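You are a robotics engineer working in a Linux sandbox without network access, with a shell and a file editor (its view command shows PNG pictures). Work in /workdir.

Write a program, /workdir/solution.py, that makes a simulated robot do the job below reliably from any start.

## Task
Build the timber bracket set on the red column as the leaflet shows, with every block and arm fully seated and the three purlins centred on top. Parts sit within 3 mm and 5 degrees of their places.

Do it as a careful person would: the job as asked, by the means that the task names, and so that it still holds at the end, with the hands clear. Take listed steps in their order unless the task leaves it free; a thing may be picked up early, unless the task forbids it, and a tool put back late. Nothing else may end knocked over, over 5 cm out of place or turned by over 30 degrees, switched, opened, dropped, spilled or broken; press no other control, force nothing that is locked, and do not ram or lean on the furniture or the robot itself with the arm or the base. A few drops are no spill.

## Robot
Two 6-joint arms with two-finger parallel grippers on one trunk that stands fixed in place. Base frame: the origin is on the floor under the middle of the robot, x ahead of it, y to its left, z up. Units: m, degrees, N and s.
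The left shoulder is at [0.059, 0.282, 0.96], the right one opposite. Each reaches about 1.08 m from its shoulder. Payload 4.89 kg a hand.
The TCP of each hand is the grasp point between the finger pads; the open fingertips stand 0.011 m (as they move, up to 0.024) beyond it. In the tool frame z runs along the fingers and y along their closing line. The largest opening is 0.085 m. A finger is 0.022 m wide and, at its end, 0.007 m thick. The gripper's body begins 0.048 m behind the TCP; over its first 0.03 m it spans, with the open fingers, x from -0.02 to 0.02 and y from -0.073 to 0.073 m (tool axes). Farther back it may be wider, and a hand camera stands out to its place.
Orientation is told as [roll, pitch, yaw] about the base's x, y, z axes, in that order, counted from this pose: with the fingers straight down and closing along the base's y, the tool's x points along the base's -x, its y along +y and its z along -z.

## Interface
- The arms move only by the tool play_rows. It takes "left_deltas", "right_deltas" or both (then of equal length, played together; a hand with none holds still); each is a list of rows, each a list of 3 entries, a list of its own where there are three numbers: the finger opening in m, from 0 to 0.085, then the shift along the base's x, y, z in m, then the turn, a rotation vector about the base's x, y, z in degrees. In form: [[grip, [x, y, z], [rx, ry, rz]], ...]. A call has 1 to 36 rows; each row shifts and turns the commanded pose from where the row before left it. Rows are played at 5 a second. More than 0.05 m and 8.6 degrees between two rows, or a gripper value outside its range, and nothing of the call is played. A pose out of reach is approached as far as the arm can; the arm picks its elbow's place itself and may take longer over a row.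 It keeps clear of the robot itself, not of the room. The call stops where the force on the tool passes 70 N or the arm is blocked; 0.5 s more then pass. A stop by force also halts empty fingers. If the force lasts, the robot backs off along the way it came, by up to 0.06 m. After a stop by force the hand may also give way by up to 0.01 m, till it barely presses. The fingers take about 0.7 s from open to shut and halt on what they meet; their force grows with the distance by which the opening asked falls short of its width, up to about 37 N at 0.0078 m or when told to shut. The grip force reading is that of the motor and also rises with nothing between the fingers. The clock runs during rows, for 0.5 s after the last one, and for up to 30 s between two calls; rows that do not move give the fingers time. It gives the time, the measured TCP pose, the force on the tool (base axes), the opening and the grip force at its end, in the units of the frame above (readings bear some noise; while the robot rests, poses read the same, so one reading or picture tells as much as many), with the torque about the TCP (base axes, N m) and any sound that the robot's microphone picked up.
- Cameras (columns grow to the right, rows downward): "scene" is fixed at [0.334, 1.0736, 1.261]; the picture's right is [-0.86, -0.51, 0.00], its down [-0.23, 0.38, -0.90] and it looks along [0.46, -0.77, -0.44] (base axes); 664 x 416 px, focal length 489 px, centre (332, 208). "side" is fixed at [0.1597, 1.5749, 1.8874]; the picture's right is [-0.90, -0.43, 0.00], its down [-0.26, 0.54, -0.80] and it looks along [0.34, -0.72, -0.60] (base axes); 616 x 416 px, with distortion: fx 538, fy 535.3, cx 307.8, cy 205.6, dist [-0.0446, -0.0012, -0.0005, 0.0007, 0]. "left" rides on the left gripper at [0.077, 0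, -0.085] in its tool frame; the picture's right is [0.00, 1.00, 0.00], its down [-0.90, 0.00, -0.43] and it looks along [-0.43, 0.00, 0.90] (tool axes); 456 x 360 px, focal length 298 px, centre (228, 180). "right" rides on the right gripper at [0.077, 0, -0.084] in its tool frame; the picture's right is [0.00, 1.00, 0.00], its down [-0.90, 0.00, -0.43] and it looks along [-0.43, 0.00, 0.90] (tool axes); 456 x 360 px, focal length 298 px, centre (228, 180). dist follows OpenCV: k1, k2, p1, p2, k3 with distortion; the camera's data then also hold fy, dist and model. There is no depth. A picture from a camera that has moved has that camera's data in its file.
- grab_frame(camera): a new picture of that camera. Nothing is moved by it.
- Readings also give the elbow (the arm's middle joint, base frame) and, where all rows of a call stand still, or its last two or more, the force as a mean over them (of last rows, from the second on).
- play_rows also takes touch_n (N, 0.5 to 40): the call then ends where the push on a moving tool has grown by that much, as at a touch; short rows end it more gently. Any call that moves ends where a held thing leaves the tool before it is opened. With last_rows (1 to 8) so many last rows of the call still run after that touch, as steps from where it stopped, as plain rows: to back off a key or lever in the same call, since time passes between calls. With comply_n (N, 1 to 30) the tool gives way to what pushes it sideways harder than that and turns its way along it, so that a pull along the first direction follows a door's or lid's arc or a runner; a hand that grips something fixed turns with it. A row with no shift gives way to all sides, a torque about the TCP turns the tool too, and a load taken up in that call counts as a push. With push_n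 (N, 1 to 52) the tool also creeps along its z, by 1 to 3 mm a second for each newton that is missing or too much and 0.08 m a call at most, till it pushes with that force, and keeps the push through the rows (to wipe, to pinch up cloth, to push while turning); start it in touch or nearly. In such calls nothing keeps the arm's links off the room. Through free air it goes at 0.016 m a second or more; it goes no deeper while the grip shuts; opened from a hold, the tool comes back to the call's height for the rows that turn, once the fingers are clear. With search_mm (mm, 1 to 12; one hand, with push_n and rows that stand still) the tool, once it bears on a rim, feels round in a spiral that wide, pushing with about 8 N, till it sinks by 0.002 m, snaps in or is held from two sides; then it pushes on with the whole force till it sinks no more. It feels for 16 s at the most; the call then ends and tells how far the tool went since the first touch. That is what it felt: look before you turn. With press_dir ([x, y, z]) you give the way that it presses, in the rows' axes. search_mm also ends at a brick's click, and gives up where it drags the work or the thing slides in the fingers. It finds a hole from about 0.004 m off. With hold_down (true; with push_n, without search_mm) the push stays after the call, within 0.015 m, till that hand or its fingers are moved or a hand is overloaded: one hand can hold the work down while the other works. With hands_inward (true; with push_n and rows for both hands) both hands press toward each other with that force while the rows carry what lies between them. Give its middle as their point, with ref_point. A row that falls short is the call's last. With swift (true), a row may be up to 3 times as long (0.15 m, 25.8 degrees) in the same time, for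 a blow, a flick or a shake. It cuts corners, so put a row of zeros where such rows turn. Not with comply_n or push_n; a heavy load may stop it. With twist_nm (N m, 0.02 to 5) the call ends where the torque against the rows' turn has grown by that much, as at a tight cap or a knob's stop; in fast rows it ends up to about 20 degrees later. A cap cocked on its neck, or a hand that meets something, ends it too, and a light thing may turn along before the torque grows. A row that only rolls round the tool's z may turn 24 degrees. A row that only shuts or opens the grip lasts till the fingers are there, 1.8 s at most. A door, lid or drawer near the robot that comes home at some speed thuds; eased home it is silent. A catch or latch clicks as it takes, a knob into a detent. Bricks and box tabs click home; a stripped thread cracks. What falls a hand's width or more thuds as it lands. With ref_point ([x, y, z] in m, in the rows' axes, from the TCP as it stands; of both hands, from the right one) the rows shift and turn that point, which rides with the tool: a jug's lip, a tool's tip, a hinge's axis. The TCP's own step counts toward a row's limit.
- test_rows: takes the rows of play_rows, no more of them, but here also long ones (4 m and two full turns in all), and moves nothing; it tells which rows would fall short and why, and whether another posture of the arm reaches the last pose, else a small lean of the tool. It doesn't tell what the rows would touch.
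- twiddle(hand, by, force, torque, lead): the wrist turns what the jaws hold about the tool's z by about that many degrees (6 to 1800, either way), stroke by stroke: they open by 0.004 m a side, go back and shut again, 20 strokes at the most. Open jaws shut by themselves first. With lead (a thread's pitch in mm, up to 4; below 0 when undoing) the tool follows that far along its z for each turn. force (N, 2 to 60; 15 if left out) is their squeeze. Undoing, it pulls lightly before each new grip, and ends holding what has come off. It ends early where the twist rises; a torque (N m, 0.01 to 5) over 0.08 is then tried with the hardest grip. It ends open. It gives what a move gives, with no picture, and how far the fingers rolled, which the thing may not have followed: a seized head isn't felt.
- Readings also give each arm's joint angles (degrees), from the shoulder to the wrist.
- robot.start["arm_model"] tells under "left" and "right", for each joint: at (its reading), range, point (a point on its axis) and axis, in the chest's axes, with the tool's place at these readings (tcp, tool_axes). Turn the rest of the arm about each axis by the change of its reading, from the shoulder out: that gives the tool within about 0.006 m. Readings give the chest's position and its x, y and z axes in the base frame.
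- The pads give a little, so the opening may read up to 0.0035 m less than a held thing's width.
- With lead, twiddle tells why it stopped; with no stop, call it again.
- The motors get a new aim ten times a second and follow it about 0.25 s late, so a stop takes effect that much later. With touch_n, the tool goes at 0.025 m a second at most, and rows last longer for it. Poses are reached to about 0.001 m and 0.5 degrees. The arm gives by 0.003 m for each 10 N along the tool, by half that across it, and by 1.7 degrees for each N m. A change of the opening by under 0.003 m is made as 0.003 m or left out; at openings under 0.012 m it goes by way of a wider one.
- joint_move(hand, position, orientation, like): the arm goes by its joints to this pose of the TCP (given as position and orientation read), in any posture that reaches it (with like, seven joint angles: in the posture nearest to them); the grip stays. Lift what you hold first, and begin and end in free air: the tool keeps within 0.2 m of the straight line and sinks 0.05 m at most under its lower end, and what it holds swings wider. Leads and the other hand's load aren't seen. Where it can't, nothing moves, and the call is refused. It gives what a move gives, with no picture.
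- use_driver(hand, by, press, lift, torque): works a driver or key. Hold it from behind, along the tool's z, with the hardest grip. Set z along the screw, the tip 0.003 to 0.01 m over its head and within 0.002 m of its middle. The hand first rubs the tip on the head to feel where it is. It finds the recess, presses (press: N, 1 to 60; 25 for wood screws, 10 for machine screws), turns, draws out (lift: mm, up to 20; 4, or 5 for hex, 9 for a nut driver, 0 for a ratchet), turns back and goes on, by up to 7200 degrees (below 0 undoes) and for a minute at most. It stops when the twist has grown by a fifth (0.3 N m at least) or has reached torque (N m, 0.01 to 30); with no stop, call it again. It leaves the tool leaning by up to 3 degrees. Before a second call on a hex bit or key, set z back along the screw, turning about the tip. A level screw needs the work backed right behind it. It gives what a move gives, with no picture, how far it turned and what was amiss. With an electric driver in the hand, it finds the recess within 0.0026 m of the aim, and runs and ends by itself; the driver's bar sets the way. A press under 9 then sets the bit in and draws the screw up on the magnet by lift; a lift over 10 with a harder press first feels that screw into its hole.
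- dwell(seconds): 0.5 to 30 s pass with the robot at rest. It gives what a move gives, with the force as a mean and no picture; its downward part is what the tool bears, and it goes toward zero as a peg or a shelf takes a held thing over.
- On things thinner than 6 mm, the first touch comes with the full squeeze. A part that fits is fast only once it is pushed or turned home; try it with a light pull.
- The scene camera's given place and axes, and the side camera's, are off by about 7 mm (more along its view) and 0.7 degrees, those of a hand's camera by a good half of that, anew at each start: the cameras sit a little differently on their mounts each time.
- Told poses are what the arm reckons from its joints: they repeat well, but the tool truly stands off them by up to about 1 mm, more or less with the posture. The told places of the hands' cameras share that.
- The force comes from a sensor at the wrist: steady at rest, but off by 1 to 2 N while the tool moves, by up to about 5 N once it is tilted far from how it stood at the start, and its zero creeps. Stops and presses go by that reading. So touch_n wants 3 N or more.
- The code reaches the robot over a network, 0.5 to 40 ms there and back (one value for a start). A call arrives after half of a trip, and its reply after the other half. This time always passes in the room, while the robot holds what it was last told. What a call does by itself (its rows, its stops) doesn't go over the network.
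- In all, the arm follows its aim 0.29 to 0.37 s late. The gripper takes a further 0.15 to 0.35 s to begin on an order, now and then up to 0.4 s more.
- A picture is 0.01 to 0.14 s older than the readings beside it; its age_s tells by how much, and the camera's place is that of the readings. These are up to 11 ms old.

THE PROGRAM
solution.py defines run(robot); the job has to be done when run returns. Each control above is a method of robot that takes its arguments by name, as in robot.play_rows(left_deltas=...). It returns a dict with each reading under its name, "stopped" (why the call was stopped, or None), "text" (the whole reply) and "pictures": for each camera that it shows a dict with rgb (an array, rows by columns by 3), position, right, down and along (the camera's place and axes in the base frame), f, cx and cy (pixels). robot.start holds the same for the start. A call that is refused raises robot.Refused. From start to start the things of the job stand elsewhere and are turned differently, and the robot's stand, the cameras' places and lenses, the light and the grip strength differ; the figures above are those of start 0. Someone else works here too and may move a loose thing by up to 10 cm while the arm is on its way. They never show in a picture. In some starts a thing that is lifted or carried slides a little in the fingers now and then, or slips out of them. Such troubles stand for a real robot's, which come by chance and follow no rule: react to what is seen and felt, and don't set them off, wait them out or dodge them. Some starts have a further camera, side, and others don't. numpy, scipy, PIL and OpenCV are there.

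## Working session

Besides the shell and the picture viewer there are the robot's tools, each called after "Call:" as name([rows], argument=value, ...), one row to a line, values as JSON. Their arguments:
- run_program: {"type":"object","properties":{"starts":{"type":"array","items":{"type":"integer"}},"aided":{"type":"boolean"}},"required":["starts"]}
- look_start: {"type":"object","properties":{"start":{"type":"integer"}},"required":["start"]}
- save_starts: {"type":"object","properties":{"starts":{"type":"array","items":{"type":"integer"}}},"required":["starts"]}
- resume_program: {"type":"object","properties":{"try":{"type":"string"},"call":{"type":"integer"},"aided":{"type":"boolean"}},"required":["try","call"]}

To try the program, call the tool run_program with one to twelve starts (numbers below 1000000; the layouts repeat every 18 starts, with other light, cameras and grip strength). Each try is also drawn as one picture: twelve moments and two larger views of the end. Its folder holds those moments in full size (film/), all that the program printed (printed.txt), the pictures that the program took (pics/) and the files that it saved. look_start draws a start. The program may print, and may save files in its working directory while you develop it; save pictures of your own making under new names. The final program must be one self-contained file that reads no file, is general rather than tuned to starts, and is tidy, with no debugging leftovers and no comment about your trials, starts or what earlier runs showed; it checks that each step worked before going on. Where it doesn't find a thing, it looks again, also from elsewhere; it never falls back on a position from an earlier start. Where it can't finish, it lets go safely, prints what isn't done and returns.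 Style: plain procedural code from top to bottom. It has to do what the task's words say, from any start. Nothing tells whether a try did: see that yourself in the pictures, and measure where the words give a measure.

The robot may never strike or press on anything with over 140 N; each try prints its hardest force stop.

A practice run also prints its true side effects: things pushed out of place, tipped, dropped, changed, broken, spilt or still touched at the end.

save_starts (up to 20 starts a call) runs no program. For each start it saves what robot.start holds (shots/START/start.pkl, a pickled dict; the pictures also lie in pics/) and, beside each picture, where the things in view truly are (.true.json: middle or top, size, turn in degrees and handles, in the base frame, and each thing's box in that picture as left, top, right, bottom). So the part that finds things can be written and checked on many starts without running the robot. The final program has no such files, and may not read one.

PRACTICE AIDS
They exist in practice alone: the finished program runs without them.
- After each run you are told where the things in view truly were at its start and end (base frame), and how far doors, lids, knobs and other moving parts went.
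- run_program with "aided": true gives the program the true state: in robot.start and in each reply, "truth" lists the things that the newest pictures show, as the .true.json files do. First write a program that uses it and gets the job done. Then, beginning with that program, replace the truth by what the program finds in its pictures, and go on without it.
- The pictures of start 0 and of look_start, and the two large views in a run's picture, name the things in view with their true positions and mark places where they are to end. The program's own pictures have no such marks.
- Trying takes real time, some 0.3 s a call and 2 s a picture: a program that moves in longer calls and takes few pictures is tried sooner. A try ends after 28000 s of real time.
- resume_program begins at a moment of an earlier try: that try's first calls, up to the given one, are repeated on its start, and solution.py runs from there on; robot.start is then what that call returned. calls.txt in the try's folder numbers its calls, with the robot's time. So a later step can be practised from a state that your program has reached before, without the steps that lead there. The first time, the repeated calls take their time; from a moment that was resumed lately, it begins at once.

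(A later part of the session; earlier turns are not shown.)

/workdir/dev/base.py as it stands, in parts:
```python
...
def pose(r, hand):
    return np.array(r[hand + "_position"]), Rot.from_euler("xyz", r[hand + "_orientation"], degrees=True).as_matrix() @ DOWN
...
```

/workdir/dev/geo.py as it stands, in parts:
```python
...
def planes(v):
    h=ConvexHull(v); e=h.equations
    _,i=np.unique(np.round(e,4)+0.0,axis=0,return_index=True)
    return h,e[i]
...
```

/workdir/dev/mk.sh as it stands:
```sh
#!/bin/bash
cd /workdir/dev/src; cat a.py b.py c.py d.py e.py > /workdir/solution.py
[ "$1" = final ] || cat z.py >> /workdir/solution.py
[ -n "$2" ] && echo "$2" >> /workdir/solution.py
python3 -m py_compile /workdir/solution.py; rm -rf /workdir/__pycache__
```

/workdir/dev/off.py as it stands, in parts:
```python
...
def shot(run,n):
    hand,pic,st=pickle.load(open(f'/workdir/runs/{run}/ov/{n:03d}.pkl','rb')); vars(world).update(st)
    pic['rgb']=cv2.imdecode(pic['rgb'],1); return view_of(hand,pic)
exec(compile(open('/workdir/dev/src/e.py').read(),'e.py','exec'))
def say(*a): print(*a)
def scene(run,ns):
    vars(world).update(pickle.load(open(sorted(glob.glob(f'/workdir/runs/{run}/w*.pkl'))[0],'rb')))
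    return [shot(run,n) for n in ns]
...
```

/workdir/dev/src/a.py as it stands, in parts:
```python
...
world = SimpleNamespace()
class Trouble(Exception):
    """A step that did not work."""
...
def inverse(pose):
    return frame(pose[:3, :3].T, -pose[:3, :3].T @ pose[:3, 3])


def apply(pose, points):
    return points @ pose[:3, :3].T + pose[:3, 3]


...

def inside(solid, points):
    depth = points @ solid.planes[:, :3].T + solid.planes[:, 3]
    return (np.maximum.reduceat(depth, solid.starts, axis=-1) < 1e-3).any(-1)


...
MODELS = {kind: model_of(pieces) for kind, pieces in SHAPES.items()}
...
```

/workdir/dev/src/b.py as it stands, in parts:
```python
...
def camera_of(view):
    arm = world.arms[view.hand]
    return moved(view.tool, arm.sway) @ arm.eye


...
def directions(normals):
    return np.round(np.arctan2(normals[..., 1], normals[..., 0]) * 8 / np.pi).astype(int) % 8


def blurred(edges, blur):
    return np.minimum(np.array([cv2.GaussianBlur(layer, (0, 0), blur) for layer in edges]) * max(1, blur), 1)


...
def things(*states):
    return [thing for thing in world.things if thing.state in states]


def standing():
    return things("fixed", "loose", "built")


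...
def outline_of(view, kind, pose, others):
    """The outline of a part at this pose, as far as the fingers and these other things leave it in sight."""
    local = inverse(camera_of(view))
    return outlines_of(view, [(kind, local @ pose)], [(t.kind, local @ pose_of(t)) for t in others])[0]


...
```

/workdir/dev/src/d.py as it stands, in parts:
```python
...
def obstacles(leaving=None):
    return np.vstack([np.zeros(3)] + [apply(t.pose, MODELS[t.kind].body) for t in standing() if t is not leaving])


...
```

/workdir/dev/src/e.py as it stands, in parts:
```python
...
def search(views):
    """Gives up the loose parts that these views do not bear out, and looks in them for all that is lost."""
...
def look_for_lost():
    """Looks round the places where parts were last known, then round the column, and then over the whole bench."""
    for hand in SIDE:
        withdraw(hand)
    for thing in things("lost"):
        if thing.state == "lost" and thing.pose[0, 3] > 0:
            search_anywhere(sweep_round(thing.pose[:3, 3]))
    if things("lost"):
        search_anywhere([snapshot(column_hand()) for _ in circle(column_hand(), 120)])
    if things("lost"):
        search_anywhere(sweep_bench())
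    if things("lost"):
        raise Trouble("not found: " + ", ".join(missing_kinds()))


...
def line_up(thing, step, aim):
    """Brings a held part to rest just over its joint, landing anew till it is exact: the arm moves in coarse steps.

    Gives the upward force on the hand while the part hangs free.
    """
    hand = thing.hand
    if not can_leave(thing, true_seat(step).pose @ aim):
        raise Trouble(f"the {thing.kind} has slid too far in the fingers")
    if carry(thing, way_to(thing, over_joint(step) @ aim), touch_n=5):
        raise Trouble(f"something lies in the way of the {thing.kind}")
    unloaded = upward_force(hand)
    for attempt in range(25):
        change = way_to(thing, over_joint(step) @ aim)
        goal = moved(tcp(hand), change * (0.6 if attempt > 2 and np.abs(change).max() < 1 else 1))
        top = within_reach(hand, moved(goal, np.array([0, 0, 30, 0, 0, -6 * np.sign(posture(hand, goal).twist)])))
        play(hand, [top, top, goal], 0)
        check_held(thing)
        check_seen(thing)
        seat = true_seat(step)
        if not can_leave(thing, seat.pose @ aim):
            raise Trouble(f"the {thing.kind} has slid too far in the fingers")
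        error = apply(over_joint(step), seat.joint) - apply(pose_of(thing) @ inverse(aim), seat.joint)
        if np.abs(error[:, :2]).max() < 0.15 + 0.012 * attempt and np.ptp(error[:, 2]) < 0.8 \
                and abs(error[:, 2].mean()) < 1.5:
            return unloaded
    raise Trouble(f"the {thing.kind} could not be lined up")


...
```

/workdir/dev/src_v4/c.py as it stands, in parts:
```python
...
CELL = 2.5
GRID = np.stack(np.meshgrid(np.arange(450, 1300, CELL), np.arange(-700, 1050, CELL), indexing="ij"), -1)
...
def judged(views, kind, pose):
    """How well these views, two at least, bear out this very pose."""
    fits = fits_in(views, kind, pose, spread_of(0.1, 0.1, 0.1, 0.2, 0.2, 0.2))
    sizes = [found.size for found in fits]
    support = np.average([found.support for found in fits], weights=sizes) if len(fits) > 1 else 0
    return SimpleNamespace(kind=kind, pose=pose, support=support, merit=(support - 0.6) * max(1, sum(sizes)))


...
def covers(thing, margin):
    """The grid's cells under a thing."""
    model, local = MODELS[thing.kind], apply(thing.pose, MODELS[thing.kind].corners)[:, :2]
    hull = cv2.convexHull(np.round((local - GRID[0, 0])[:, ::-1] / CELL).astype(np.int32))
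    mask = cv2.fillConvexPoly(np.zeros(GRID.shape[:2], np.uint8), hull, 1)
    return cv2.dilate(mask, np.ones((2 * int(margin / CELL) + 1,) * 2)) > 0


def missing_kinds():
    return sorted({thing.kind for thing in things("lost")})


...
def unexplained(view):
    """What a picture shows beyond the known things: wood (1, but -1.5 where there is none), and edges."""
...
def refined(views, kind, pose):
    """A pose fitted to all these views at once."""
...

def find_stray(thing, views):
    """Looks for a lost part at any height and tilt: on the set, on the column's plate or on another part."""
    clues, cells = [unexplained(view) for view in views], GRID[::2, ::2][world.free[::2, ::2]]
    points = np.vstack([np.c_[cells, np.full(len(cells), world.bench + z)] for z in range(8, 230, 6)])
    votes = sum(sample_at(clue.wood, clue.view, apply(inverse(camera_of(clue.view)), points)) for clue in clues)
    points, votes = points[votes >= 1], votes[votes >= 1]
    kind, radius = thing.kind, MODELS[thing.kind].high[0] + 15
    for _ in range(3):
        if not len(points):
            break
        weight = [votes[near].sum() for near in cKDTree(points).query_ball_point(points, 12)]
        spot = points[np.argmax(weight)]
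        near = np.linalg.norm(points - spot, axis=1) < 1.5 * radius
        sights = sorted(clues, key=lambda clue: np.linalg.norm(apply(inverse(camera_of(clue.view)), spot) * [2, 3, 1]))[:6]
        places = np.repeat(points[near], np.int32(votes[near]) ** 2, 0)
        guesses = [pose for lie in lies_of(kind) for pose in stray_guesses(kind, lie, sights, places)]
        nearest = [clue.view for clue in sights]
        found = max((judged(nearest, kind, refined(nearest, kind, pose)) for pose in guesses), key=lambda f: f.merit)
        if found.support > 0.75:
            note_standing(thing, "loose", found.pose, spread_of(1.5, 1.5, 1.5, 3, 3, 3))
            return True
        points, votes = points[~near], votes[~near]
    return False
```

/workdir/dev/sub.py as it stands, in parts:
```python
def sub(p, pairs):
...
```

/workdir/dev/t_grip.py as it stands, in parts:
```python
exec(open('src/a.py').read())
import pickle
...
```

```bash
cd /workdir/dev; export OMP_NUM_THREADS=1 OPENBLAS_NUM_THREADS=1; cat > x12.py <<'E'
from off import *
import re
for run in sys.argv[1:]:
    L=open(f'/workdir/runs/{run}/dev.txt').read().split('\n')
    for i,l in enumerate(L):
        m=re.search(r'STRAY (.*) True',l)
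        if not m: continue
        kind=m.group(1); s=next(x for x in L[i+1:] if 'SEARCH' in x and kind in x)
        n=int(re.search(r'SEARCH (\d+)',s).group(1)); P=np.array(re.search(r'(loose|built) \[(.*?)\]',s).group(2).split(),float)
        nxt=next(int(re.search(r'(look|SEARCH) (\d+)',x).group(2)) for x in L[i+1:] if re.search(r'(look|SEARCH) (\d+)',x) and int(re.search(r'(look|SEARCH) (\d+)',x).group(2))>n)
        views=scene(run,range(n,nxt)); shot(run,nxt)
        t=min((t for t in world.things if t.kind==kind),key=lambda t:np.linalg.norm(t.pose[:3,3]-P)); t.state='lost'; pose=t.pose
        clues=[unexplained(v) for v in views]
        sights = sorted(clues, key=lambda clue: np.linalg.norm(apply(inverse(camera_of(clue.view)), P) * [2, 3, 1]))[:6]
        vs=[c.view for c in sights]; j=judged(vs,kind,pose)
        sizes=[];new=[];full=[]
        for c in sights:
            o=outline_of(c.view,kind,pose,standing()); f=outline_of(c.view,kind,pose,[])
            x,y=np.round(o.spots).astype(int).T
            sizes.append(o.span.sum()); full.append(f.span.sum()); new.append((blurred(c.edges,1)[directions(o.normals),y,x]*o.span).sum())
        pts=apply(inverse(pose),obstacles()); s_=MODELS[kind]
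        depth=np.maximum.reduceat(pts@s_.planes[:,:3].T+s_.planes[:,3],s_.starts,axis=-1).min()
        print(run,n,len(views),kind,P,'sup %.2f'%j.support,'size',np.round(sizes),'vis %.2f new %.2f'%(sum(sizes)/sum(full),sum(new)/sum(sizes)),'gap %.1f low %.1f'%(depth,apply(pose,s_.corners)[:,2].min()-world.bench),flush=True)
E
python3 x12.py 020_start0 020_start9 020_start5 2>&1 | tail -30; head -c 900 x4.py; echo; head -c 900 x5.py
```

```text
020_start0 56 4 crossing arm [ 907.25 -308.99  749.27] sup 0.96 size [235. 176. 227. 226.] vis 1.00 new 0.79 gap 6.2 low 0.1
020_start0 78 4 crossing arm [ 991.32 -108.5   739.15] sup 0.95 size [241. 236. 245. 124.] vis 1.00 new 0.77 gap 23.5 low -0.3
020_start0 191 4 short arm [ 731.24 -329.12  851.23] sup 0.76 size [134. 123.   0.   0.] vis 1.00 new 0.57 gap 44.5 low 67.3
020_start0 292 4 short arm [803.02 369.12 785.99] sup 0.76 size [165.  95. 142.   0.] vis 0.79 new 0.45 gap -7.0 low -6.3
020_start0 305 4 short arm [779.6  361.45 797.62] sup 0.80 size [183. 106. 136.   0.] vis 0.86 new 0.43 gap -7.3 low 2.6
020_start0 318 4 short arm [868.49 352.09 778.97] sup 0.81 size [128. 124. 167.   0.] vis 0.99 new 0.27 gap -8.5 low 4.6
020_start0 375 4 short arm [787.94 351.25 810.72] sup 0.76 size [194.  93. 183.   0.] vis 1.00 new 0.29 gap 10.0 low 34.4
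020_start0 395 4 short arm [666.4  242.49 802.52] sup 0.82 size [128. 179. 107.   0.] vis 0.96 new 0.60 gap -7.9 low 10.8
020_start0 400 4 short arm [723.45  45.07 786.75] sup 0.79 size [195. 129.  69.   0.] vis 0.90 new 0.73 gap -7.0 low 2.5
020_start0 409 4 short arm [662.37 342.01 730.12] sup 0.83 size [115. 103.   0.  14.] vis 0.52 new 0.16 gap -8.9 low -11.7
020_start0 428 14 short arm [721.32 248.3  770.01] sup 0.95 size [115. 118.  53.  28.  96.  57.] vis 0.65 new 0.04 gap -9.9 low -7.6
020_start0 457 14 short arm [723.17  14.71 810.65] sup 0.79 size [213. 216. 209.  43.  21.  18.] vis 1.00 new 0.64 gap 5.3 low 25.5
020_start0 472 4 short arm [ 784.68 -137.34  745.26] sup 0.81 size [130. 146.   0.  36.] vis 0.56 new 0.06 gap -9.3 low 4.3
020_start0 482 4 long arm [885.58   0.99 756.73] sup 0.99 size [195. 254. 298. 284.] vis 0.93 new 0.81 gap 0.8 low -0.2
Traceback (most recent call last):
  File "/workdir/dev/x12.py", line 10, in <module>
    nxt=next(int(re.search(r'(look|SEARCH) (\d+)',x).group(2)) for x in L[i+1:] if re.search(r'(look|SEARCH) (\d+)',x) and int(re.search(r'(look|SEARCH) (\d+)',x).group(2))>n)
StopIteration
import sys; sys.path.insert(0,'/workdir/dev')
from off import *
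vs=scene('015_start8',range(126,130)); t=things('lost')[0]; t0=time.time()
for v in vs: learn([f for f in measure(v) if f.support>.7])
find_stray(t,vs); print(time.time()-t0,t.state)
crops(vs,t.pose[:3,3],t,r=50)

import sys,re; sys.path.insert(0,'/workdir/dev')
from off import *
def say(*a): log.append(' '.join(map(str,a[3:4])))
import off; off.say=say
for run in sys.argv[1:]:
    n=0; seen_=set(); ns=[]
    for l in open(f'/workdir/runs/{run}/dev.txt'):
        if m:=re.search(r'look (\d+)',l): n=int(m[1]); ns=[]
        if ' sweep ' in l or ' circle ' in l: n+=1; ns.append(n)
        if (m:=re.search(r'SEARCH (.*) loose \[(.*?)\] \[(.*?)\]',l)) and len(ns)==4:
            vs=scene(run,ns); ts=[t for t in things('lost') if t.kind==m[1]]
            if not ts: continue
            t=ts[0]; log=[]; t0=time.time()
            for v in vs: learn([f for f in measure(v) if f.support>.7 and f.surprise<25])
            find_stray(t,vs); p=np.array(m[2].split(),float); mid=(MODELS[t.kind].low+MODELS[t.kind].high)/2
            print(run,ns[0],t.kind,t.state,log,apply(t.pose,mid)-p-mid,t.pose[2,:3],'%.0fs
```

```bash
cd /workdir/dev; export OMP_NUM_THREADS=1 OPENBLAS_NUM_THREADS=1; cat > /tmp/e2.py <<'E'
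from sub import sub
sub('src/a.py',[('''def inside(solid, points):
    depth = points @ solid.planes[:, :3].T + solid.planes[:, 3]
    return (np.maximum.reduceat(depth, solid.starts, axis=-1) < 1e-3).any(-1)
''','''def distance_from(solid, points):
    """About how far points lie outside a solid; below zero within it."""
    beyond = points @ solid.planes[:, :3].T + solid.planes[:, 3]
    return np.maximum.reduceat(beyond, solid.starts, axis=-1).min(-1)


def inside(solid, points):
    return distance_from(solid, points) < 1e-3
''')])
sub('src/c.py',[('''    model, local = MODELS[thing.kind], apply(thing.pose, MODELS[thing.kind].corners)[:, :2]
    hull = cv2.convexHull(np.round((local - GRID[0, 0])[:, ::-1] / CELL).astype(np.int32))
''','''    corners = apply(thing.pose, MODELS[thing.kind].corners)[:, :2]
    hull = cv2.convexHull(np.round((corners - GRID[0, 0])[:, ::-1] / CELL).astype(np.int32))
'''),
('''def find_stray(thing, views):''','''def rests(kind, pose):
    """Whether a part at this pose touches the bench or a known thing, and sinks into neither."""
    gap = distance_from(MODELS[kind], apply(inverse(pose), obstacles())).min()
    return -3 < min(gap, apply(pose, MODELS[kind].corners)[:, 2].min() - world.bench) < 4.5


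def find_stray(thing, views):'''),
('''        found = max((judged(nearest, kind, refined(nearest, kind, pose)) for pose in guesses), key=lambda f: f.merit)
        if found.support > 0.75:
''','''        poses = [refined(nearest, kind, pose) for pose in guesses]
        results = [judged(nearest, kind, pose) for pose in poses if rests(kind, pose)]
        found = max(results, key=lambda result: result.merit, default=None)
        if found and found.support > 0.77:
''')])
sub('src/e.py',[('''        raise Trouble("not found: " + ", ".join(missing_kinds()))''','''        world.troubles += 5  # a search in vain weighs more than other troubles
        raise Trouble("not found: " + ", ".join(missing_kinds()))'''),
("for attempt in range(25):","for attempt in range(30):"),
("np.ptp(error[:, 2]) < 0.8 \\","np.ptp(error[:, 2]) < 0.8 + 0.015 * attempt \\")])
E
PYTHONPATH=. python3 /tmp/e2.py; cat > x13.py <<'E'
from off import *
for run,ns in (('015_start8',range(126,130)),('020_start5',range(288,292)),('020_start5',range(317,321)),('020_start0',range(56,60)),('020_start0',range(191,195))):
    vs=scene(run,ns); world.misses=[]; t=things('lost')[0]; t0=time.time()
    search(vs)
    if t.state=='lost': find_stray(t,vs)
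    print(run,t.kind,t.state,t.pose[:3,3],t.pose[2,:3],'%.2f'%judged(vs,t.kind,t.pose).support,'%.0fs'%(time.time()-t0),flush=True)
E
python3 x13.py; cut -c1-420 /tmp/fake0.txt
```

```text
015_start8 cross slotted block loose [820.95   9.97 858.45] [-0.01 -0.33  0.94] 0.88 27s
020_start5 short purlin loose [767.   115.49 898.18] [-0.   -0.01  1.  ] 0.91 8s
020_start5 short purlin loose [781.73 131.57 898.64] [-0.   -0.01  1.  ] 0.95 8s
020_start0 crossing arm loose [ 907.25 -308.99  749.27] [-0.  1.  0.] 0.96 21s
020_start0 short arm lost [ 671.4  -108.44  868.82] [-0. -0.  1.] 0.12 55s
0 [820. 160.] 32s cpu 757s sim ASIDE L-12,0,10 c2.6 | L18,-4,11 c0.1 | L18,44,15 c3.0 | R18,44,15 c3.0 | L18,-4,11 c0.1 | L18,-4,11 c0.1 | L18,4,7 c1.7 | R18,4,7 c1.7 | ASIDE R30,24,17 c6.1 | L18,14,15 c1.7 | R18,14,15 c1.7 | L18,0,7 c0.7 | L12,-33,14 c3.4 | L18,-4,11 c0.1 | L18,-4,11 c0.1 | L24,-4,8 c0.8 | R30,4,9 c2.5 | ASIDE R18,-4,11 c0.1 | L18,-4,11 c0.1 | R18,0,7 c0.5 | L18,0,7 c0.7 | L18,0,7 c0.4 | L18,0,7 c0.
2 [770.  60.] 25s cpu 684s sim L18,-4,11 c0.1 | L6,24,19 c3.7 | R18,44,15 c3.0 | L6,-4,9 c3.8 | L18,-4,11 c0.1 | R18,4,7 c3.8 | R18,4,7 c1.7 | L30,24,17 c3.0 | R18,14,15 c1.7 | L18,0,7 c0.7 | L18,-33,15 c3.3 | R30,-4,9 c3.3 | R18,-4,11 c0.1 | R18,-4,7 c0.5 | R18,-4,11 c0.1 | L24,-4,8 c0.7 | R18,-4,11 c0.1 | L18,0,7 c0.4 | L18,0,7 c0.4 | L18,0,7 c0.4 | open 0
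4 [820. 109.] 45s cpu 764s sim L18,-4,11 c1.5 | R18,44,15 c3.0 | R18,33,21 c3.3 | L18,-4,11 c0.1 | L18,-4,11 c0.1 | ASIDE L30,14,17 c6.1 | L18,4,7 c1.7 | R18,4,7 c1.7 | L18,14,15 c1.7 | L18,14,15 c1.7 | L18,0,7 c0.7 | L12,-33,14 c3.6 | ASIDE R24,-4,12 c2.8 | L18,-4,11 c0.1 | R18,-4,11 c0.1 | R30,-4,9 c4.0 | L18,4,11 c0.7 | ASIDE R18,-4,11 c0.1 | L18,-4,11 c0.1 | R18,-4,11 c0.2 | L24,0,8 c1.9 | L18,0,7 c0.4 | L-12,0,6
6 [770.  60.] 32s cpu 727s sim L18,-4,11 c0.1 | L18,44,15 c3.0 | R18,44,15 c3.0 | R30,0,9 c1.3 | L18,-4,11 c0.1 | L18,4,7 c1.7 | L18,4,7 c1.7 | L18,14,15 c1.7 | ASIDE R18,14,11 c3.5 skew | L18,14,15 c1.7 | L18,0,7 c0.7 | L18,24,11 c3.3 | ASIDE R18,0,11 c3.5 | L18,-4,11 c0.1 | R18,4,7 c0.4 | R18,-4,7 c0.1 | R18,-4,11 c0.1 | R30,-4,9 c1.1 | R18,-4,11 c0.1 | L18,0,7 c0.4 | L18,0,7 c0.4 | L12,0,6 c0.8 | open 0
8 [770.  10.] 28s cpu 693s sim L18,-4,11 c0.1 | L18,44,15 c3.0 | L18,33,21 c3.3 | L24,-4,8 c0.6 | R18,-4,11 c0.1 | R18,4,7 c1.7 | R18,4,7 c1.7 | L18,14,15 c1.7 | R18,14,15 c1.7 | L18,0,7 c0.7 | L18,-33,15 c2.9 | L18,-4,11 c0.1 | R18,-4,11 c0.1 | R18,-4,11 c0.1 | R18,-4,11 c0.1 | R24,-4,8 c0.5 | R18,-4,11 c0.1 | L18,0,7 c0.4 | ASIDE L30,0,9 c3.6 skew | L18,0,7 c0.4 | L18,33,7 c2.5 | open 0
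10 [770.  61.] 33s cpu 691s sim L18,-4,11 c0.1 | L18,44,15 c3.0 | R30,33,17 c5.2 | L18,-4,11 c0.1 | R18,4,7 c0.4 | R18,4,7 c1.7 | R18,4,7 c1.7 | L30,24,17 c3.9 | L18,14,15 c1.7 | L18,0,7 c0.7 | L18,-33,15 c3.3 | ASIDE R-6,0,9 c2.9 | L18,-4,11 c0.5n | L18,-4,11 c0.1 | R30,0,9 c3.1 | L18,-4,11 c0.1 | R30,-4,9 c2.4 | R18,-4,11 c0.1 | L18,0,7 c0.4 | L18,0,7 c0.4 | L18,33,7 c2.5 | open 0
```

```bash
cd /workdir/dev; export OMP_NUM_THREADS=1 OPENBLAS_NUM_THREADS=1; ./mk.sh dev "SEED, COUNT, MODES = 0, 6, ['side','side','top','plate','stack']
$(cat inject.txt)"; grep -o "open [0-9]*$\|TROUBLE.*\|LIMIT.*" /tmp/fake0.txt | sort | uniq -c; (python3 fake.py "range(1,16,2)" > /tmp/fake1.txt 2>&1 &)
```

```text
      6 open 0
```

Call:
run_program(starts=[2,19,22,25])

```text
start 2: the program ran to its end; ended at 2067 s after 900 calls; force stops 0; side effects: none; picture: runs/022_start2/film.png
truly, at the start (base frame, m): large cap block middle [0.969, 0.477, 0.759], turned -37.0 degrees; short bracket arm middle [0.832, 0.199, 0.758], turned -7.0 degrees; crossing bracket arm middle [0.661, -0.046, 0.758], turned -72.0 degrees; cross slotted block middle [0.99, -0.196, 0.751], turned -96.0 degrees; cross slotted block middle [0.776, -0.241, 0.751], turned 54.0 degrees; bearing block middle [0.796, -0.101, 0.751], turned 16.0 degrees; bearing block middle [0.962, -0.375, 0.751], turned -25.0 degrees; long bracket arm middle [0.776, 0.329, 0.759], turned 7.0 degrees; short bracket arm middle [0.878, -0.247, 0.758], turned 100.0 degrees; short bracket arm middle [0.936, -0.068, 0.758], turned -179.0 degrees; beaked cross beam middle [0.807, 0.386, 0.755], turned -2.0 degrees; bearing block middle [0.732, -0.15, 0.751], turned 92.0 degrees; bearing block middle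 [0.818, -0.178, 0.751], turned 16.0 degrees; bearing block middle [0.628, -0.342, 0.751], turned 85.0 degrees; bearing block middle [0.906, 0.09, 0.751], turned -167.0 degrees; bearing block middle [0.936, -0.14, 0.751], turned -9.0 degrees
truly, at the end (base frame, m): large cap block middle [0.77, 0.06, 0.819], turned -90.0 degrees; short bracket arm middle [0.77, 0.06, 0.842], turned -90.0 degrees; crossing bracket arm middle [0.77, 0.06, 0.842], turned 0.0 degrees; cross slotted block middle [0.832, 0.061, 0.865], turned -89.0 degrees; cross slotted block middle [0.708, 0.059, 0.865], turned 91.0 degrees; bearing block middle [0.77, -0.002, 0.865], turned -90.0 degrees; bearing block middle [0.962, -0.375, 0.751], turned -25.0 degrees; long bracket arm middle [0.77, 0.06, 0.886], turned 90.0 degrees; short bracket arm middle [0.708, 0.059, 0.886], turned 91.0 degrees; short bracket arm middle [0.832, 0.061, 0.886], turned 90.0 degrees; beaked cross beam middle [0.77, 0.06, 0.883], turned -179.0 degrees; bearing block middle [0.708, -0.003, 0.909], turned -89.0 degrees; bearing block middle [0.832, -0.002, 0.909], turned -90.0 degrees; bearing block middle [0.628, -0.382, 0.751], turned 158.0 degrees; bearing block middle [0.77, 0.121, 0.865], turned 91.0 degrees; bearing block middle [0.832, 0.123, 0.909], turned 90.0 degrees
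[(2, 'side'), (6, 'stack'), (11, 'plate'), (14, 'stack'), (18, 'stack'), (19, 'stack')]
a crossing arm slipped out of the fingers
a cross slotted block slipped out of the fingers
a short arm slipped out of the fingers
a bearing block slipped out of the fingers
a bearing block slipped out of the fingers
a fallen bearing block is out of reach
a fallen bearing block is out of reach
a fallen bearing block is out of reach
a fallen bearing block is out of reach
a fallen bearing block is out of reach
a fallen bearing block is out of reach
a fallen bearing block is out of reach
a fallen bearing block is out of reach
a fallen bearing block is out of reach
a fallen bearing block is out of reach
a fallen bearing block is out of reach
a fallen bearing block is out of reach
a fallen bearing block is out of reach
a fallen bearing block is out of reach
a fallen bearing block is out of reach
Not done: step 15, the bearing block at x -62 mm, y 62 mm on the column.
Not done: step 16, the bearing block at x 0 mm, y 120 mm on the column.
Not done: step 17, the bearing block at x 0 mm, y -120 mm on the column.
Not done: step 18, the short purlin at x 62 mm, y 0 mm on the column.
Not done: step 19, the short purlin at x -62 mm, y 0 mm on the column.
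Not done: step 20, the long purlin at x 0 mm, y 0 mm on the column.
built 14 pictures 354 {'line': 99, 'fail': 1, 'reloc': 0}

start 19: the program ran to its end; ended at 1240 s after 466 calls; force stops 0; side effects: bracket block on the floor; picture: runs/022_start19/film.png
truly, at the start (base frame, m): large cap block middle [0.814, 0.563, 0.759], turned 39.0 degrees; short bracket arm middle [0.869, 0.113, 0.758], turned -177.0 degrees; crossing bracket arm middle [0.709, -0.065, 0.758], turned 89.0 degrees; cross slotted block middle [1.026, -0.198, 0.751], turned -120.0 degrees; cross slotted block middle [0.943, -0.005, 0.751], turned 169.0 degrees; bearing block middle [0.923, -0.299, 0.751], turned 16.0 degrees; bearing block middle [0.705, -0.216, 0.751], turned -110.0 degrees; long bracket arm middle [0.82, 0.237, 0.759], turned 0.0 degrees; short bracket arm middle [0.658, 0.005, 0.758], turned -84.0 degrees; short bracket arm middle [0.858, -0.215, 0.759], turned 12.0 degrees; beaked cross beam middle [0.762, 0.34, 0.755], turned -4.0 degrees; bearing block middle [0.671, -0.279, 0.751], turned 89.0 degrees; bearing block middle [0.929, -0.371, 0.751], turned -80.0 degrees; bearing block middle [0.805, -0.299, 0.751], turned 36.0 degrees; bearing block middle [0.863, -0.145, 0.751], turned 48.0 degrees; bearing block middle [1.006, -0.087, 0.751], turned 20.0 degrees
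truly, at the end (base frame, m): large cap block middle [0.82, 0.01, 0.82], turned -180.0 degrees; short bracket arm middle [0.82, 0.009, 0.842], turned -90.0 degrees; crossing bracket arm middle [0.82, 0.01, 0.842], turned -180.0 degrees; cross slotted block middle [-0.084, -1.095, 0.011], turned 104.0 degrees; cross slotted block middle [0.882, 0.01, 0.865], turned 0.0 degrees; bearing block middle [0.923, -0.299, 0.751], turned 16.0 degrees; bearing block middle [0.705, -0.216, 0.751], turned -110.0 degrees; long bracket arm middle [0.82, 0.237, 0.759], turned 0.0 degrees; short bracket arm middle [0.658, 0.005, 0.758], turned -84.0 degrees; short bracket arm middle [0.858, -0.215, 0.759], turned 12.0 degrees; beaked cross beam middle [0.762, 0.34, 0.755], turned -4.0 degrees; bearing block middle [0.671, -0.279, 0.751], turned 89.0 degrees; bearing block middle [0.929, -0.371, 0.751], turned -80.0 degrees; bearing block middle [0.805, -0.299, 0.751], turned 36.0 degrees; bearing block middle [0.82, 0.071, 0.865], turned 90.0 degrees; bearing block middle [0.82, -0.053, 0.865], turned 90.0 degrees
[(6, 'side'), (7, 'stack'), (8, 'side'), (10, 'plate'), (14, 'plate'), (19, 'plate')]
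a cross slotted block slipped out of the fingers
a cross slotted block is not where it was
not found: cross slotted block
not found: cross slotted block
not found: cross slotted block
Not done: step 7, the cross slotted block at x -62 mm, y 0 mm on the column.
Not done: step 8, the short arm at x 62 mm, y 0 mm on the column.
Not done: step 9, the short arm at x -62 mm, y 0 mm on the column.
Not done: step 10, the long arm at x 0 mm, y 0 mm on the column.
Not done: step 11, the beam at x 0 mm, y 0 mm on the column.
Not done: step 12, the bearing block at x 62 mm, y 62 mm on the column.
Not done: step 13, the bearing block at x -62 mm, y -62 mm on the column.
Not done: step 14, the bearing block at x 62 mm, y -62 mm on the column.
Not done: step 15, the bearing block at x -62 mm, y 62 mm on the column.
Not done: step 16, the bearing block at x 0 mm, y 120 mm on the column.
Not done: step 17, the bearing block at x 0 mm, y -120 mm on the column.
Not done: step 18, the short purlin at x 62 mm, y 0 mm on the column.
Not done: step 19, the short purlin at x -62 mm, y 0 mm on the column.
Not done: step 20, the long purlin at x 0 mm, y 0 mm on the column.
built 6 pictures 191 {'line': 35, 'fail': 0, 'reloc': 0}

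start 22: the program ran to its end; ended at 1423 s after 577 calls; force stops 0; side effects: none; picture: runs/022_start22/film.png
truly, at the start (base frame, m): large cap block middle [0.976, 0.6, 0.759], turned -57.0 degrees; short bracket arm middle [0.657, 0.154, 0.759], turned -83.0 degrees; crossing bracket arm middle [0.73, 0.099, 0.758], turned -94.0 degrees; cross slotted block middle [0.94, -0.297, 0.751], turned 160.0 degrees; cross slotted block middle [0.683, -0.183, 0.751], turned 47.0 degrees; bearing block middle [0.719, -0.102, 0.751], turned 119.0 degrees; bearing block middle [0.731, -0.261, 0.751], turned -140.0 degrees; long bracket arm middle [0.807, 0.367, 0.759], turned -2.0 degrees; short bracket arm middle [1.005, 0.076, 0.758], turned -155.0 degrees; short bracket arm middle [0.817, -0.04, 0.758], turned 64.0 degrees; beaked cross beam middle [0.811, 0.431, 0.755], turned 4.0 degrees; bearing block middle [0.849, -0.188, 0.751], turned -80.0 degrees; bearing block middle [0.776, -0.169, 0.751], turned -41.0 degrees; bearing block middle [0.934, -0.112, 0.751], turned -89.0 degrees; bearing block middle [0.738, -0.041, 0.751], turned 70.0 degrees; bearing block middle [0.858, -0.301, 0.751], turned 161.0 degrees
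truly, at the end (base frame, m): large cap block middle [0.82, 0.109, 0.819], turned 180.0 degrees; short bracket arm middle [0.82, 0.109, 0.842], turned 90.0 degrees; crossing bracket arm middle [0.82, 0.109, 0.842], turned 180.0 degrees; cross slotted block middle [0.759, 0.11, 0.865], turned 180.0 degrees; cross slotted block middle [0.883, 0.109, 0.865], turned -90.0 degrees; bearing block middle [0.82, 0.048, 0.865], turned 90.0 degrees; bearing block middle [0.731, -0.261, 0.751], turned -140.0 degrees; long bracket arm middle [0.807, 0.367, 0.759], turned -2.0 degrees; short bracket arm middle [0.661, 0.23, 0.759], turned -90.0 degrees; short bracket arm middle [0.66, -0.04, 0.759], turned -90.0 degrees; beaked cross beam middle [0.811, 0.431, 0.755], turned 4.0 degrees; bearing block middle [0.849, -0.188, 0.751], turned -80.0 degrees; bearing block middle [0.776, -0.169, 0.751], turned -41.0 degrees; bearing block middle [0.934, -0.112, 0.751], turned -89.0 degrees; bearing block middle [0.821, 0.171, 0.865], turned 89.0 degrees; bearing block middle [0.858, -0.301, 0.751], turned 161.0 degrees
[(1, 'stack'), (2, 'stack'), (5, 'plate'), (7, 'stack'), (16, 'stack'), (17, 'stack')]
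a short arm slipped out of the fingers
a cross slotted block slipped out of the fingers
a short arm slipped out of the fingers
not found: cross slotted block
not found: cross slotted block
not found: cross slotted block
Not done: step 7, the cross slotted block at x -62 mm, y 0 mm on the column.
Not done: step 8, the short arm at x 62 mm, y 0 mm on the column.
Not done: step 9, the short arm at x -62 mm, y 0 mm on the column.
Not done: step 10, the long arm at x 0 mm, y 0 mm on the column.
Not done: step 11, the beam at x 0 mm, y 0 mm on the column.
Not done: step 12, the bearing block at x 62 mm, y 62 mm on the column.
Not done: step 13, the bearing block at x -62 mm, y -62 mm on the column.
Not done: step 14, the bearing block at x 62 mm, y -62 mm on the column.
Not done: step 15, the bearing block at x -62 mm, y 62 mm on the column.
Not done: step 16, the bearing block at x 0 mm, y 120 mm on the column.
Not done: step 17, the bearing block at x 0 mm, y -120 mm on the column.
Not done: step 18, the short purlin at x 62 mm, y 0 mm on the column.
Not done: step 19, the short purlin at x -62 mm, y 0 mm on the column.
Not done: step 20, the long purlin at x 0 mm, y 0 mm on the column.
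built 6 pictures 218 {'line': 39, 'fail': 1, 'reloc': 3}

start 25: the program ran to its end; ended at 1911 s after 789 calls; force stops 0; side effects: none; picture: runs/022_start25/film.png
truly, at the start (base frame, m): large cap block middle [0.916, 0.581, 0.759], turned -56.0 degrees; short bracket arm middle [0.822, 0.242, 0.758], turned 172.0 degrees; crossing bracket arm middle [0.659, 0.19, 0.758], turned -131.0 degrees; cross slotted block middle [0.596, -0.128, 0.751], turned 7.0 degrees; cross slotted block middle [0.69, -0.382, 0.751], turned 14.0 degrees; bearing block middle [0.711, -0.17, 0.751], turned -98.0 degrees; bearing block middle [0.82, -0.177, 0.751], turned -155.0 degrees; long bracket arm middle [0.772, 0.379, 0.758], turned 174.0 degrees; short bracket arm middle [0.876, -0.086, 0.759], turned 4.0 degrees; short bracket arm middle [0.826, -0.011, 0.758], turned -10.0 degrees; beaked cross beam middle [0.74, 0.43, 0.755], turned 0.0 degrees; bearing block middle [0.702, -0.052, 0.751], turned 99.0 degrees; bearing block middle [0.617, -0.322, 0.751], turned -63.0 degrees; bearing block middle [0.968, -0.22, 0.751], turned -75.0 degrees; bearing block middle [0.617, -0.013, 0.751], turned 74.0 degrees; bearing block middle [0.672, -0.247, 0.751], turned 31.0 degrees
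truly, at the end (base frame, m): large cap block middle [0.77, 0.109, 0.819], turned -90.0 degrees; short bracket arm middle [0.77, 0.109, 0.842], turned -89.0 degrees; crossing bracket arm middle [0.77, 0.109, 0.842], turned -180.0 degrees; cross slotted block middle [0.831, 0.109, 0.865], turned 90.0 degrees; cross slotted block middle [0.707, 0.109, 0.865], turned 90.0 degrees; bearing block middle [0.711, -0.17, 0.751], turned -98.0 degrees; bearing block middle [0.82, -0.177, 0.751], turned -155.0 degrees; long bracket arm middle [0.6, 0.013, 0.758], turned -90.0 degrees; short bracket arm middle [0.708, 0.109, 0.886], turned -90.0 degrees; short bracket arm middle [0.831, 0.11, 0.886], turned 90.0 degrees; beaked cross beam middle [0.74, 0.43, 0.755], turned 0.0 degrees; bearing block middle [0.769, 0.171, 0.865], turned 93.0 degrees; bearing block middle [0.617, -0.322, 0.751], turned -63.0 degrees; bearing block middle [0.968, -0.22, 0.751], turned -75.0 degrees; bearing block middle [0.776, 0.047, 0.869], turned -89.0 degrees; bearing block middle [0.672, -0.247, 0.751], turned 31.0 degrees
[(3, 'plate'), (7, 'plate'), (9, 'stack'), (13, 'stack'), (14, 'side'), (16, 'top')]
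a short arm is not where it was
a bearing block slipped out of the fingers
a cross slotted block slipped out of the fingers
a short arm slipped out of the fingers
a short arm slipped out of the fingers
a long arm slipped out of the fingers
not found: long arm
not found: long arm
a fallen bearing block is out of reach
a fallen bearing block is out of reach
a fallen bearing block is out of reach
Not done: step 5, the bearing block at x 0 mm, y -62 mm on the column.
Not done: step 10, the long arm at x 0 mm, y 0 mm on the column.
Not done: step 11, the beam at x 0 mm, y 0 mm on the column.
Not done: step 12, the bearing block at x 62 mm, y 62 mm on the column.
Not done: step 13, the bearing block at x -62 mm, y -62 mm on the column.
Not done: step 14, the bearing block at x 62 mm, y -62 mm on the column.
Not done: step 15, the bearing block at x -62 mm, y 62 mm on the column.
Not done: step 16, the bearing block at x 0 mm, y 120 mm on the column.
Not done: step 17, the bearing block at x 0 mm, y -120 mm on the column.
Not done: step 18, the short purlin at x 62 mm, y 0 mm on the column.
Not done: step 19, the short purlin at x -62 mm, y 0 mm on the column.
Not done: step 20, the long purlin at x 0 mm, y 0 mm on the column.
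built 8 pictures 279 {'line': 56, 'fail': 0, 'reloc': 2}
```

```bash
cd /workdir/dev; for r in 022_start2 022_start19 022_start22 022_start25; do echo == $r; grep -E "DROP|SEARCH|STRAY|TROUBLE|PICK (move_aside|set_upright)|INSPECT|RELOC" ../runs/$r/dev.txt | cut -c1-170 | awk '!s[substr($0,index($0,"]"),38)]++' | tail -22; done
```

```text
== 022_start2
[296 506] SEARCH 110 long arm lost [775.69 328.82 738.89] [-0. -0.  1.] was [775.69 328.84 738.94]
[305 556] STRAY long arm False 55s
[305 556] SEARCH 114 long arm lost [775.65 328.82 738.88] [-0. -0.  1.] was [775.69 328.82 738.89]
[335 636] SEARCH 118 long arm loose [854.19 317.85 738.84] [0. 0. 1.] was [775.65 328.82 738.88]
[390 727] TROUBLE the left arm was stopped: stopped in row 6 (left hand): the held thing left the tool; the commanded pose is now the measured one
[391 729] TROUBLE a short arm slipped out of the fingers
[401 749] SEARCH 153 short arm loose [934.63 -69.41 738.79] [0. 0. 1.] was [934.08 -58.09 891.98]
[573 1030] DROP plate bearing block [819.57  87.77 933.02]
[576 1036] TROUBLE a bearing block slipped out of the fingers
[585 1046] STRAY bearing block False 108s
[585 1046] SEARCH 223 bearing block lost [819.17  87.64 932.23] [ 0. -0.  1.] was [819.17  87.64 932.23]
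[594 1096] STRAY bearing block False 105s
[594 1096] SEARCH 227 bearing block lost [819.17  87.64 932.16] [ 0. -0.  1.] was [819.17  87.64 932.23]
[624 1177] SEARCH 231 bearing block loose [951.17 397.88 761.87] [ 0.  0. -1.] was [819.17  87.64 932.16]
[633 1200] PICK move_aside bearing block [951.17 397.88 761.85] left t180 o0 h10 c12.2 open 50
[656 1247] SEARCH 251 bearing block loose [762.88 347.41 755.64] [0. 1. 0.] was [761.11 347.02 755.85]
[656 1247] PICK move_aside bearing block [762.88 347.41 755.64] left t0 o0 h15 c8.4 open 50
[679 1297] SEARCH 257 bearing block loose [630.93 201.05 738.67] [0. 0. 1.] was [630.   200.   738.64]
[766 1443] DROP stack bearing block [725.96 109.29 934.85]
[779 1468] STRAY bearing block True 40s
[779 1468] SEARCH 291 bearing block loose [723.17 107.08 887.05] [-0.56 -0.68  0.48] was [725.83 109.81 935.57]
[787 1513] TROUBLE a fallen bearing block is out of reach
== 022_start19
[283 550] STRAY cross slotted block False 73s
[283 550] SEARCH 103 cross slotted block lost [ 690.58 -400.24  874.04] [-0.   -0.88  0.48] was [ 690.58 -400.24  874.36]
[313 633] STRAY cross slotted block True 38s
[313 633] SEARCH 107 cross slotted block loose [679.67 821.81 768.61] [ 0.2   0.97 -0.12] was [ 690.58 -400.24  874.04]
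[322 684] INSPECT []
[324 706] TROUBLE a cross slotted block is not where it was
[333 722] STRAY cross slotted block False 74s
[333 722] SEARCH 126 cross slotted block lost [679.67 821.81 768.34] [ 0.2   0.97 -0.12] was [679.67 821.81 768.34]
[341 768] SEARCH 130 cross slotted block lost [679.67 821.81 768.26] [ 0.2   0.97 -0.12] was [679.67 821.81 768.34]
[371 851] STRAY cross slotted block False 114s
[371 851] SEARCH 134 cross slotted block lost [679.67 821.81 768.29] [ 0.2   0.97 -0.12] was [679.67 821.81 768.26]
[371 851] TROUBLE not found: cross slotted block
[380 899] STRAY cross slotted block False 75s
[380 899] SEARCH 148 cross slotted block lost [679.67 821.81 768.3 ] [ 0.2   0.97 -0.12] was [679.67 821.81 768.29]
[388 946] STRAY cross slotted block False 72s
[388 946] SEARCH 152 cross slotted block lost [679.67 821.81 768.26] [ 0.2   0.97 -0.12] was [679.67 821.81 768.3 ]
[418 1028] STRAY cross slotted block False 113s
[418 1028] SEARCH 156 cross slotted block lost [679.67 821.81 768.29] [ 0.2   0.97 -0.12] was [679.67 821.81 768.26]
[427 1076] SEARCH 170 cross slotted block lost [679.67 821.81 768.29] [ 0.2   0.97 -0.12] was [679.67 821.81 768.29]
[435 1123] SEARCH 174 cross slotted block lost [679.67 821.81 768.21] [ 0.2   0.97 -0.12] was [679.67 821.81 768.29]
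[465 1205] STRAY cross slotted block False 116s
[465 1205] SEARCH 178 cross slotted block lost [679.67 821.81 768.21] [ 0.2   0.97 -0.12] was [679.67 821.81 768.21]
== 022_start22
[406 787] SEARCH 139 short arm lost [881.18 112.98 910.29] [0. 0. 1.] was [881.18 112.98 910.25]
[406 787] SEARCH 139 cross slotted block built [759.37 110.33 860.54] [-0.08 -0.01  1.  ] was [757.25 110.   853.76]
[414 832] SEARCH 143 short arm loose [883.85 113.63 867.76] [-0.04 -0.07  1.  ] was [881.18 112.98 910.29]
[422 873] INSPECT [('cross slotted block', 'loose', array([ 1.98,  0.24, -2.97,  1.81,  3.91,  0.37])), ('cross slotted block', 'loose', array([ 2.93,  0.71,  5.3 , -0.04
[422 873] PICK move_aside short arm [884.97 112.47 864.93] left t30 o14 h17 c2.6 open 36
[444 916] STRAY cross slotted block False 72s
[444 916] SEARCH 153 short arm loose [660.48 230.06 740.06] [0. 0. 1.] was [660.   230.   740.05]
[444 916] SEARCH 153 cross slotted block lost [758.02 111.81 859.54] [-0.02 -0.    1.  ] was [760.43 110.69 859.6 ]
[452 961] STRAY cross slotted block False 75s
[452 961] SEARCH 157 cross slotted block lost [757.93 111.78 859.44] [-0.02 -0.    1.  ] was [758.02 111.81 859.54]
[482 1042] STRAY cross slotted block False 112s
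[482 1042] SEARCH 161 cross slotted block lost [757.86 111.75 859.43] [-0.02 -0.    1.  ] was [757.93 111.78 859.44]
[482 1042] TROUBLE not found: cross slotted block
[491 1089] STRAY cross slotted block False 73s
[491 1089] SEARCH 175 cross slotted block lost [757.84 111.75 859.44] [-0.02 -0.    1.  ] was [757.86 111.75 859.43]
[499 1134] SEARCH 179 cross slotted block lost [757.83 111.74 859.37] [-0.02 -0.    1.  ] was [757.84 111.75 859.44]
[529 1215] SEARCH 183 cross slotted block lost [757.8  111.72 859.39] [-0.02 -0.    1.  ] was [757.83 111.74 859.37]
[538 1262] STRAY cross slotted block False 76s
[538 1262] SEARCH 197 cross slotted block lost [757.8  111.72 859.39] [-0.02 -0.    1.  ] was [757.8  111.72 859.39]
[546 1307] SEARCH 201 cross slotted block lost [757.8  111.71 859.38] [-0.02 -0.    1.  ] was [757.8  111.72 859.39]
[576 1388] STRAY cross slotted block False 111s
[576 1388] SEARCH 205 cross slotted block lost [757.77 111.7  859.4 ] [-0.02 -0.    1.  ] was [757.8  111.71 859.38]
== 022_start25
[636 1305] STRAY long arm False 55s
[636 1305] SEARCH 213 long arm lost [758.18  96.27 919.75] [-0. -0.  1.] was [758.18  96.27 919.76]
[645 1354] STRAY long arm False 60s
[645 1354] SEARCH 217 long arm lost [758.18  96.27 919.75] [-0. -0.  1.] was [758.18  96.27 919.75]
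[675 1436] STRAY long arm False 83s
[675 1436] SEARCH 221 long arm lost [758.18  96.27 919.74] [-0. -0.  1.] was [758.18  96.27 919.75]
[675 1436] TROUBLE not found: long arm
[683 1475] STRAY long arm False 58s
[683 1475] SEARCH 235 long arm lost [758.18  96.27 919.74] [-0. -0.  1.] was [758.18  96.27 919.74]
[692 1525] STRAY long arm False 57s
[692 1525] SEARCH 239 long arm lost [758.18  96.27 919.72] [-0. -0.  1.] was [758.18  96.27 919.74]
[722 1606] STRAY long arm False 85s
[722 1606] SEARCH 243 long arm lost [758.18  96.27 919.71] [-0. -0.  1.] was [758.18  96.27 919.72]
[730 1646] STRAY long arm True 20s
[730 1646] SEARCH 257 long arm loose [746.55  60.59 861.09] [-0.69 -0.02 -0.73] was [758.18  96.27 919.71]
[739 1688] INSPECT [('bearing block', 'loose', array([ 0.74, -1.16,  0.31,  0.61, -0.29,  4.91]))]
[739 1688] PICK set_upright long arm [746.36  62.15 861.93] left t162 o60 h8 c6.0 open 28
[748 1731] RELOCATE long arm held sup 0.69 [-6.61 -0.01 11.86  0.03 -5.25 -0.07]
[771 1784] STRAY bearing block True 74s
[771 1784] SEARCH 268 long arm loose [600.31  13.02 776.59] [ 0.  0. -1.] was [600.    20.   739.58]
[771 1784] SEARCH 268 bearing block loose [830.89  83.61 770.21] [-0.36 -0.83 -0.43] was [770.7   46.95 853.87]
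[771 1784] TROUBLE a fallen bearing block is out of reach
```

```bash
cd /workdir/dev; export OMP_NUM_THREADS=1; python3 - <<'E'
import cv2,numpy as np
fs=['022_start2/ov/291.jpg','022_start2/ov/293.jpg','022_start22/ov/143.jpg','022_start22/ov/154.jpg','022_start25/ov/214.jpg','022_start25/ov/269.jpg']
ims=[cv2.resize(cv2.imread('../runs/'+f),(684,540)) for f in fs]
cv2.imwrite('a.png',np.vstack([np.hstack(ims[k:k+2]) for k in (0,2,4)]))
E
grep -E "DROP|SEARCH|STRAY|TROUBLE" ../runs/022_start2/dev.txt | head -12 | cut -c1-160
```

```text
[110 206] DROP side crossing arm [ 630.   -190.    866.23]
[113 212] TROUBLE a crossing arm slipped out of the fingers
[122 226] SEARCH 44 crossing arm loose [ 671.86 -260.61  738.92] [0. 0. 1.] was [ 629.73 -188.54  865.98]
[122 226] SEARCH 44 bearing block loose [ 628.08 -382.43  738.92] [0. 0. 1.] was [ 627.44 -342.53  738.91]
[284 487] DROP stack cross slotted block [718.06  55.02 891.16]
[287 493] TROUBLE a cross slotted block slipped out of the fingers
[296 506] STRAY long arm False 56s
[296 506] SEARCH 110 cross slotted block loose [576.75  20.55 738.89] [0. 0. 1.] was [717.31  55.36 890.71]
[296 506] SEARCH 110 long arm lost [775.69 328.82 738.89] [-0. -0.  1.] was [775.69 328.84 738.94]
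[305 556] STRAY long arm False 55s
[305 556] SEARCH 114 long arm lost [775.65 328.82 738.88] [-0. -0.  1.] was [775.69 328.82 738.89]
[335 636] SEARCH 118 long arm loose [854.19 317.85 738.84] [0. 0. 1.] was [775.65 328.82 738.88]
```

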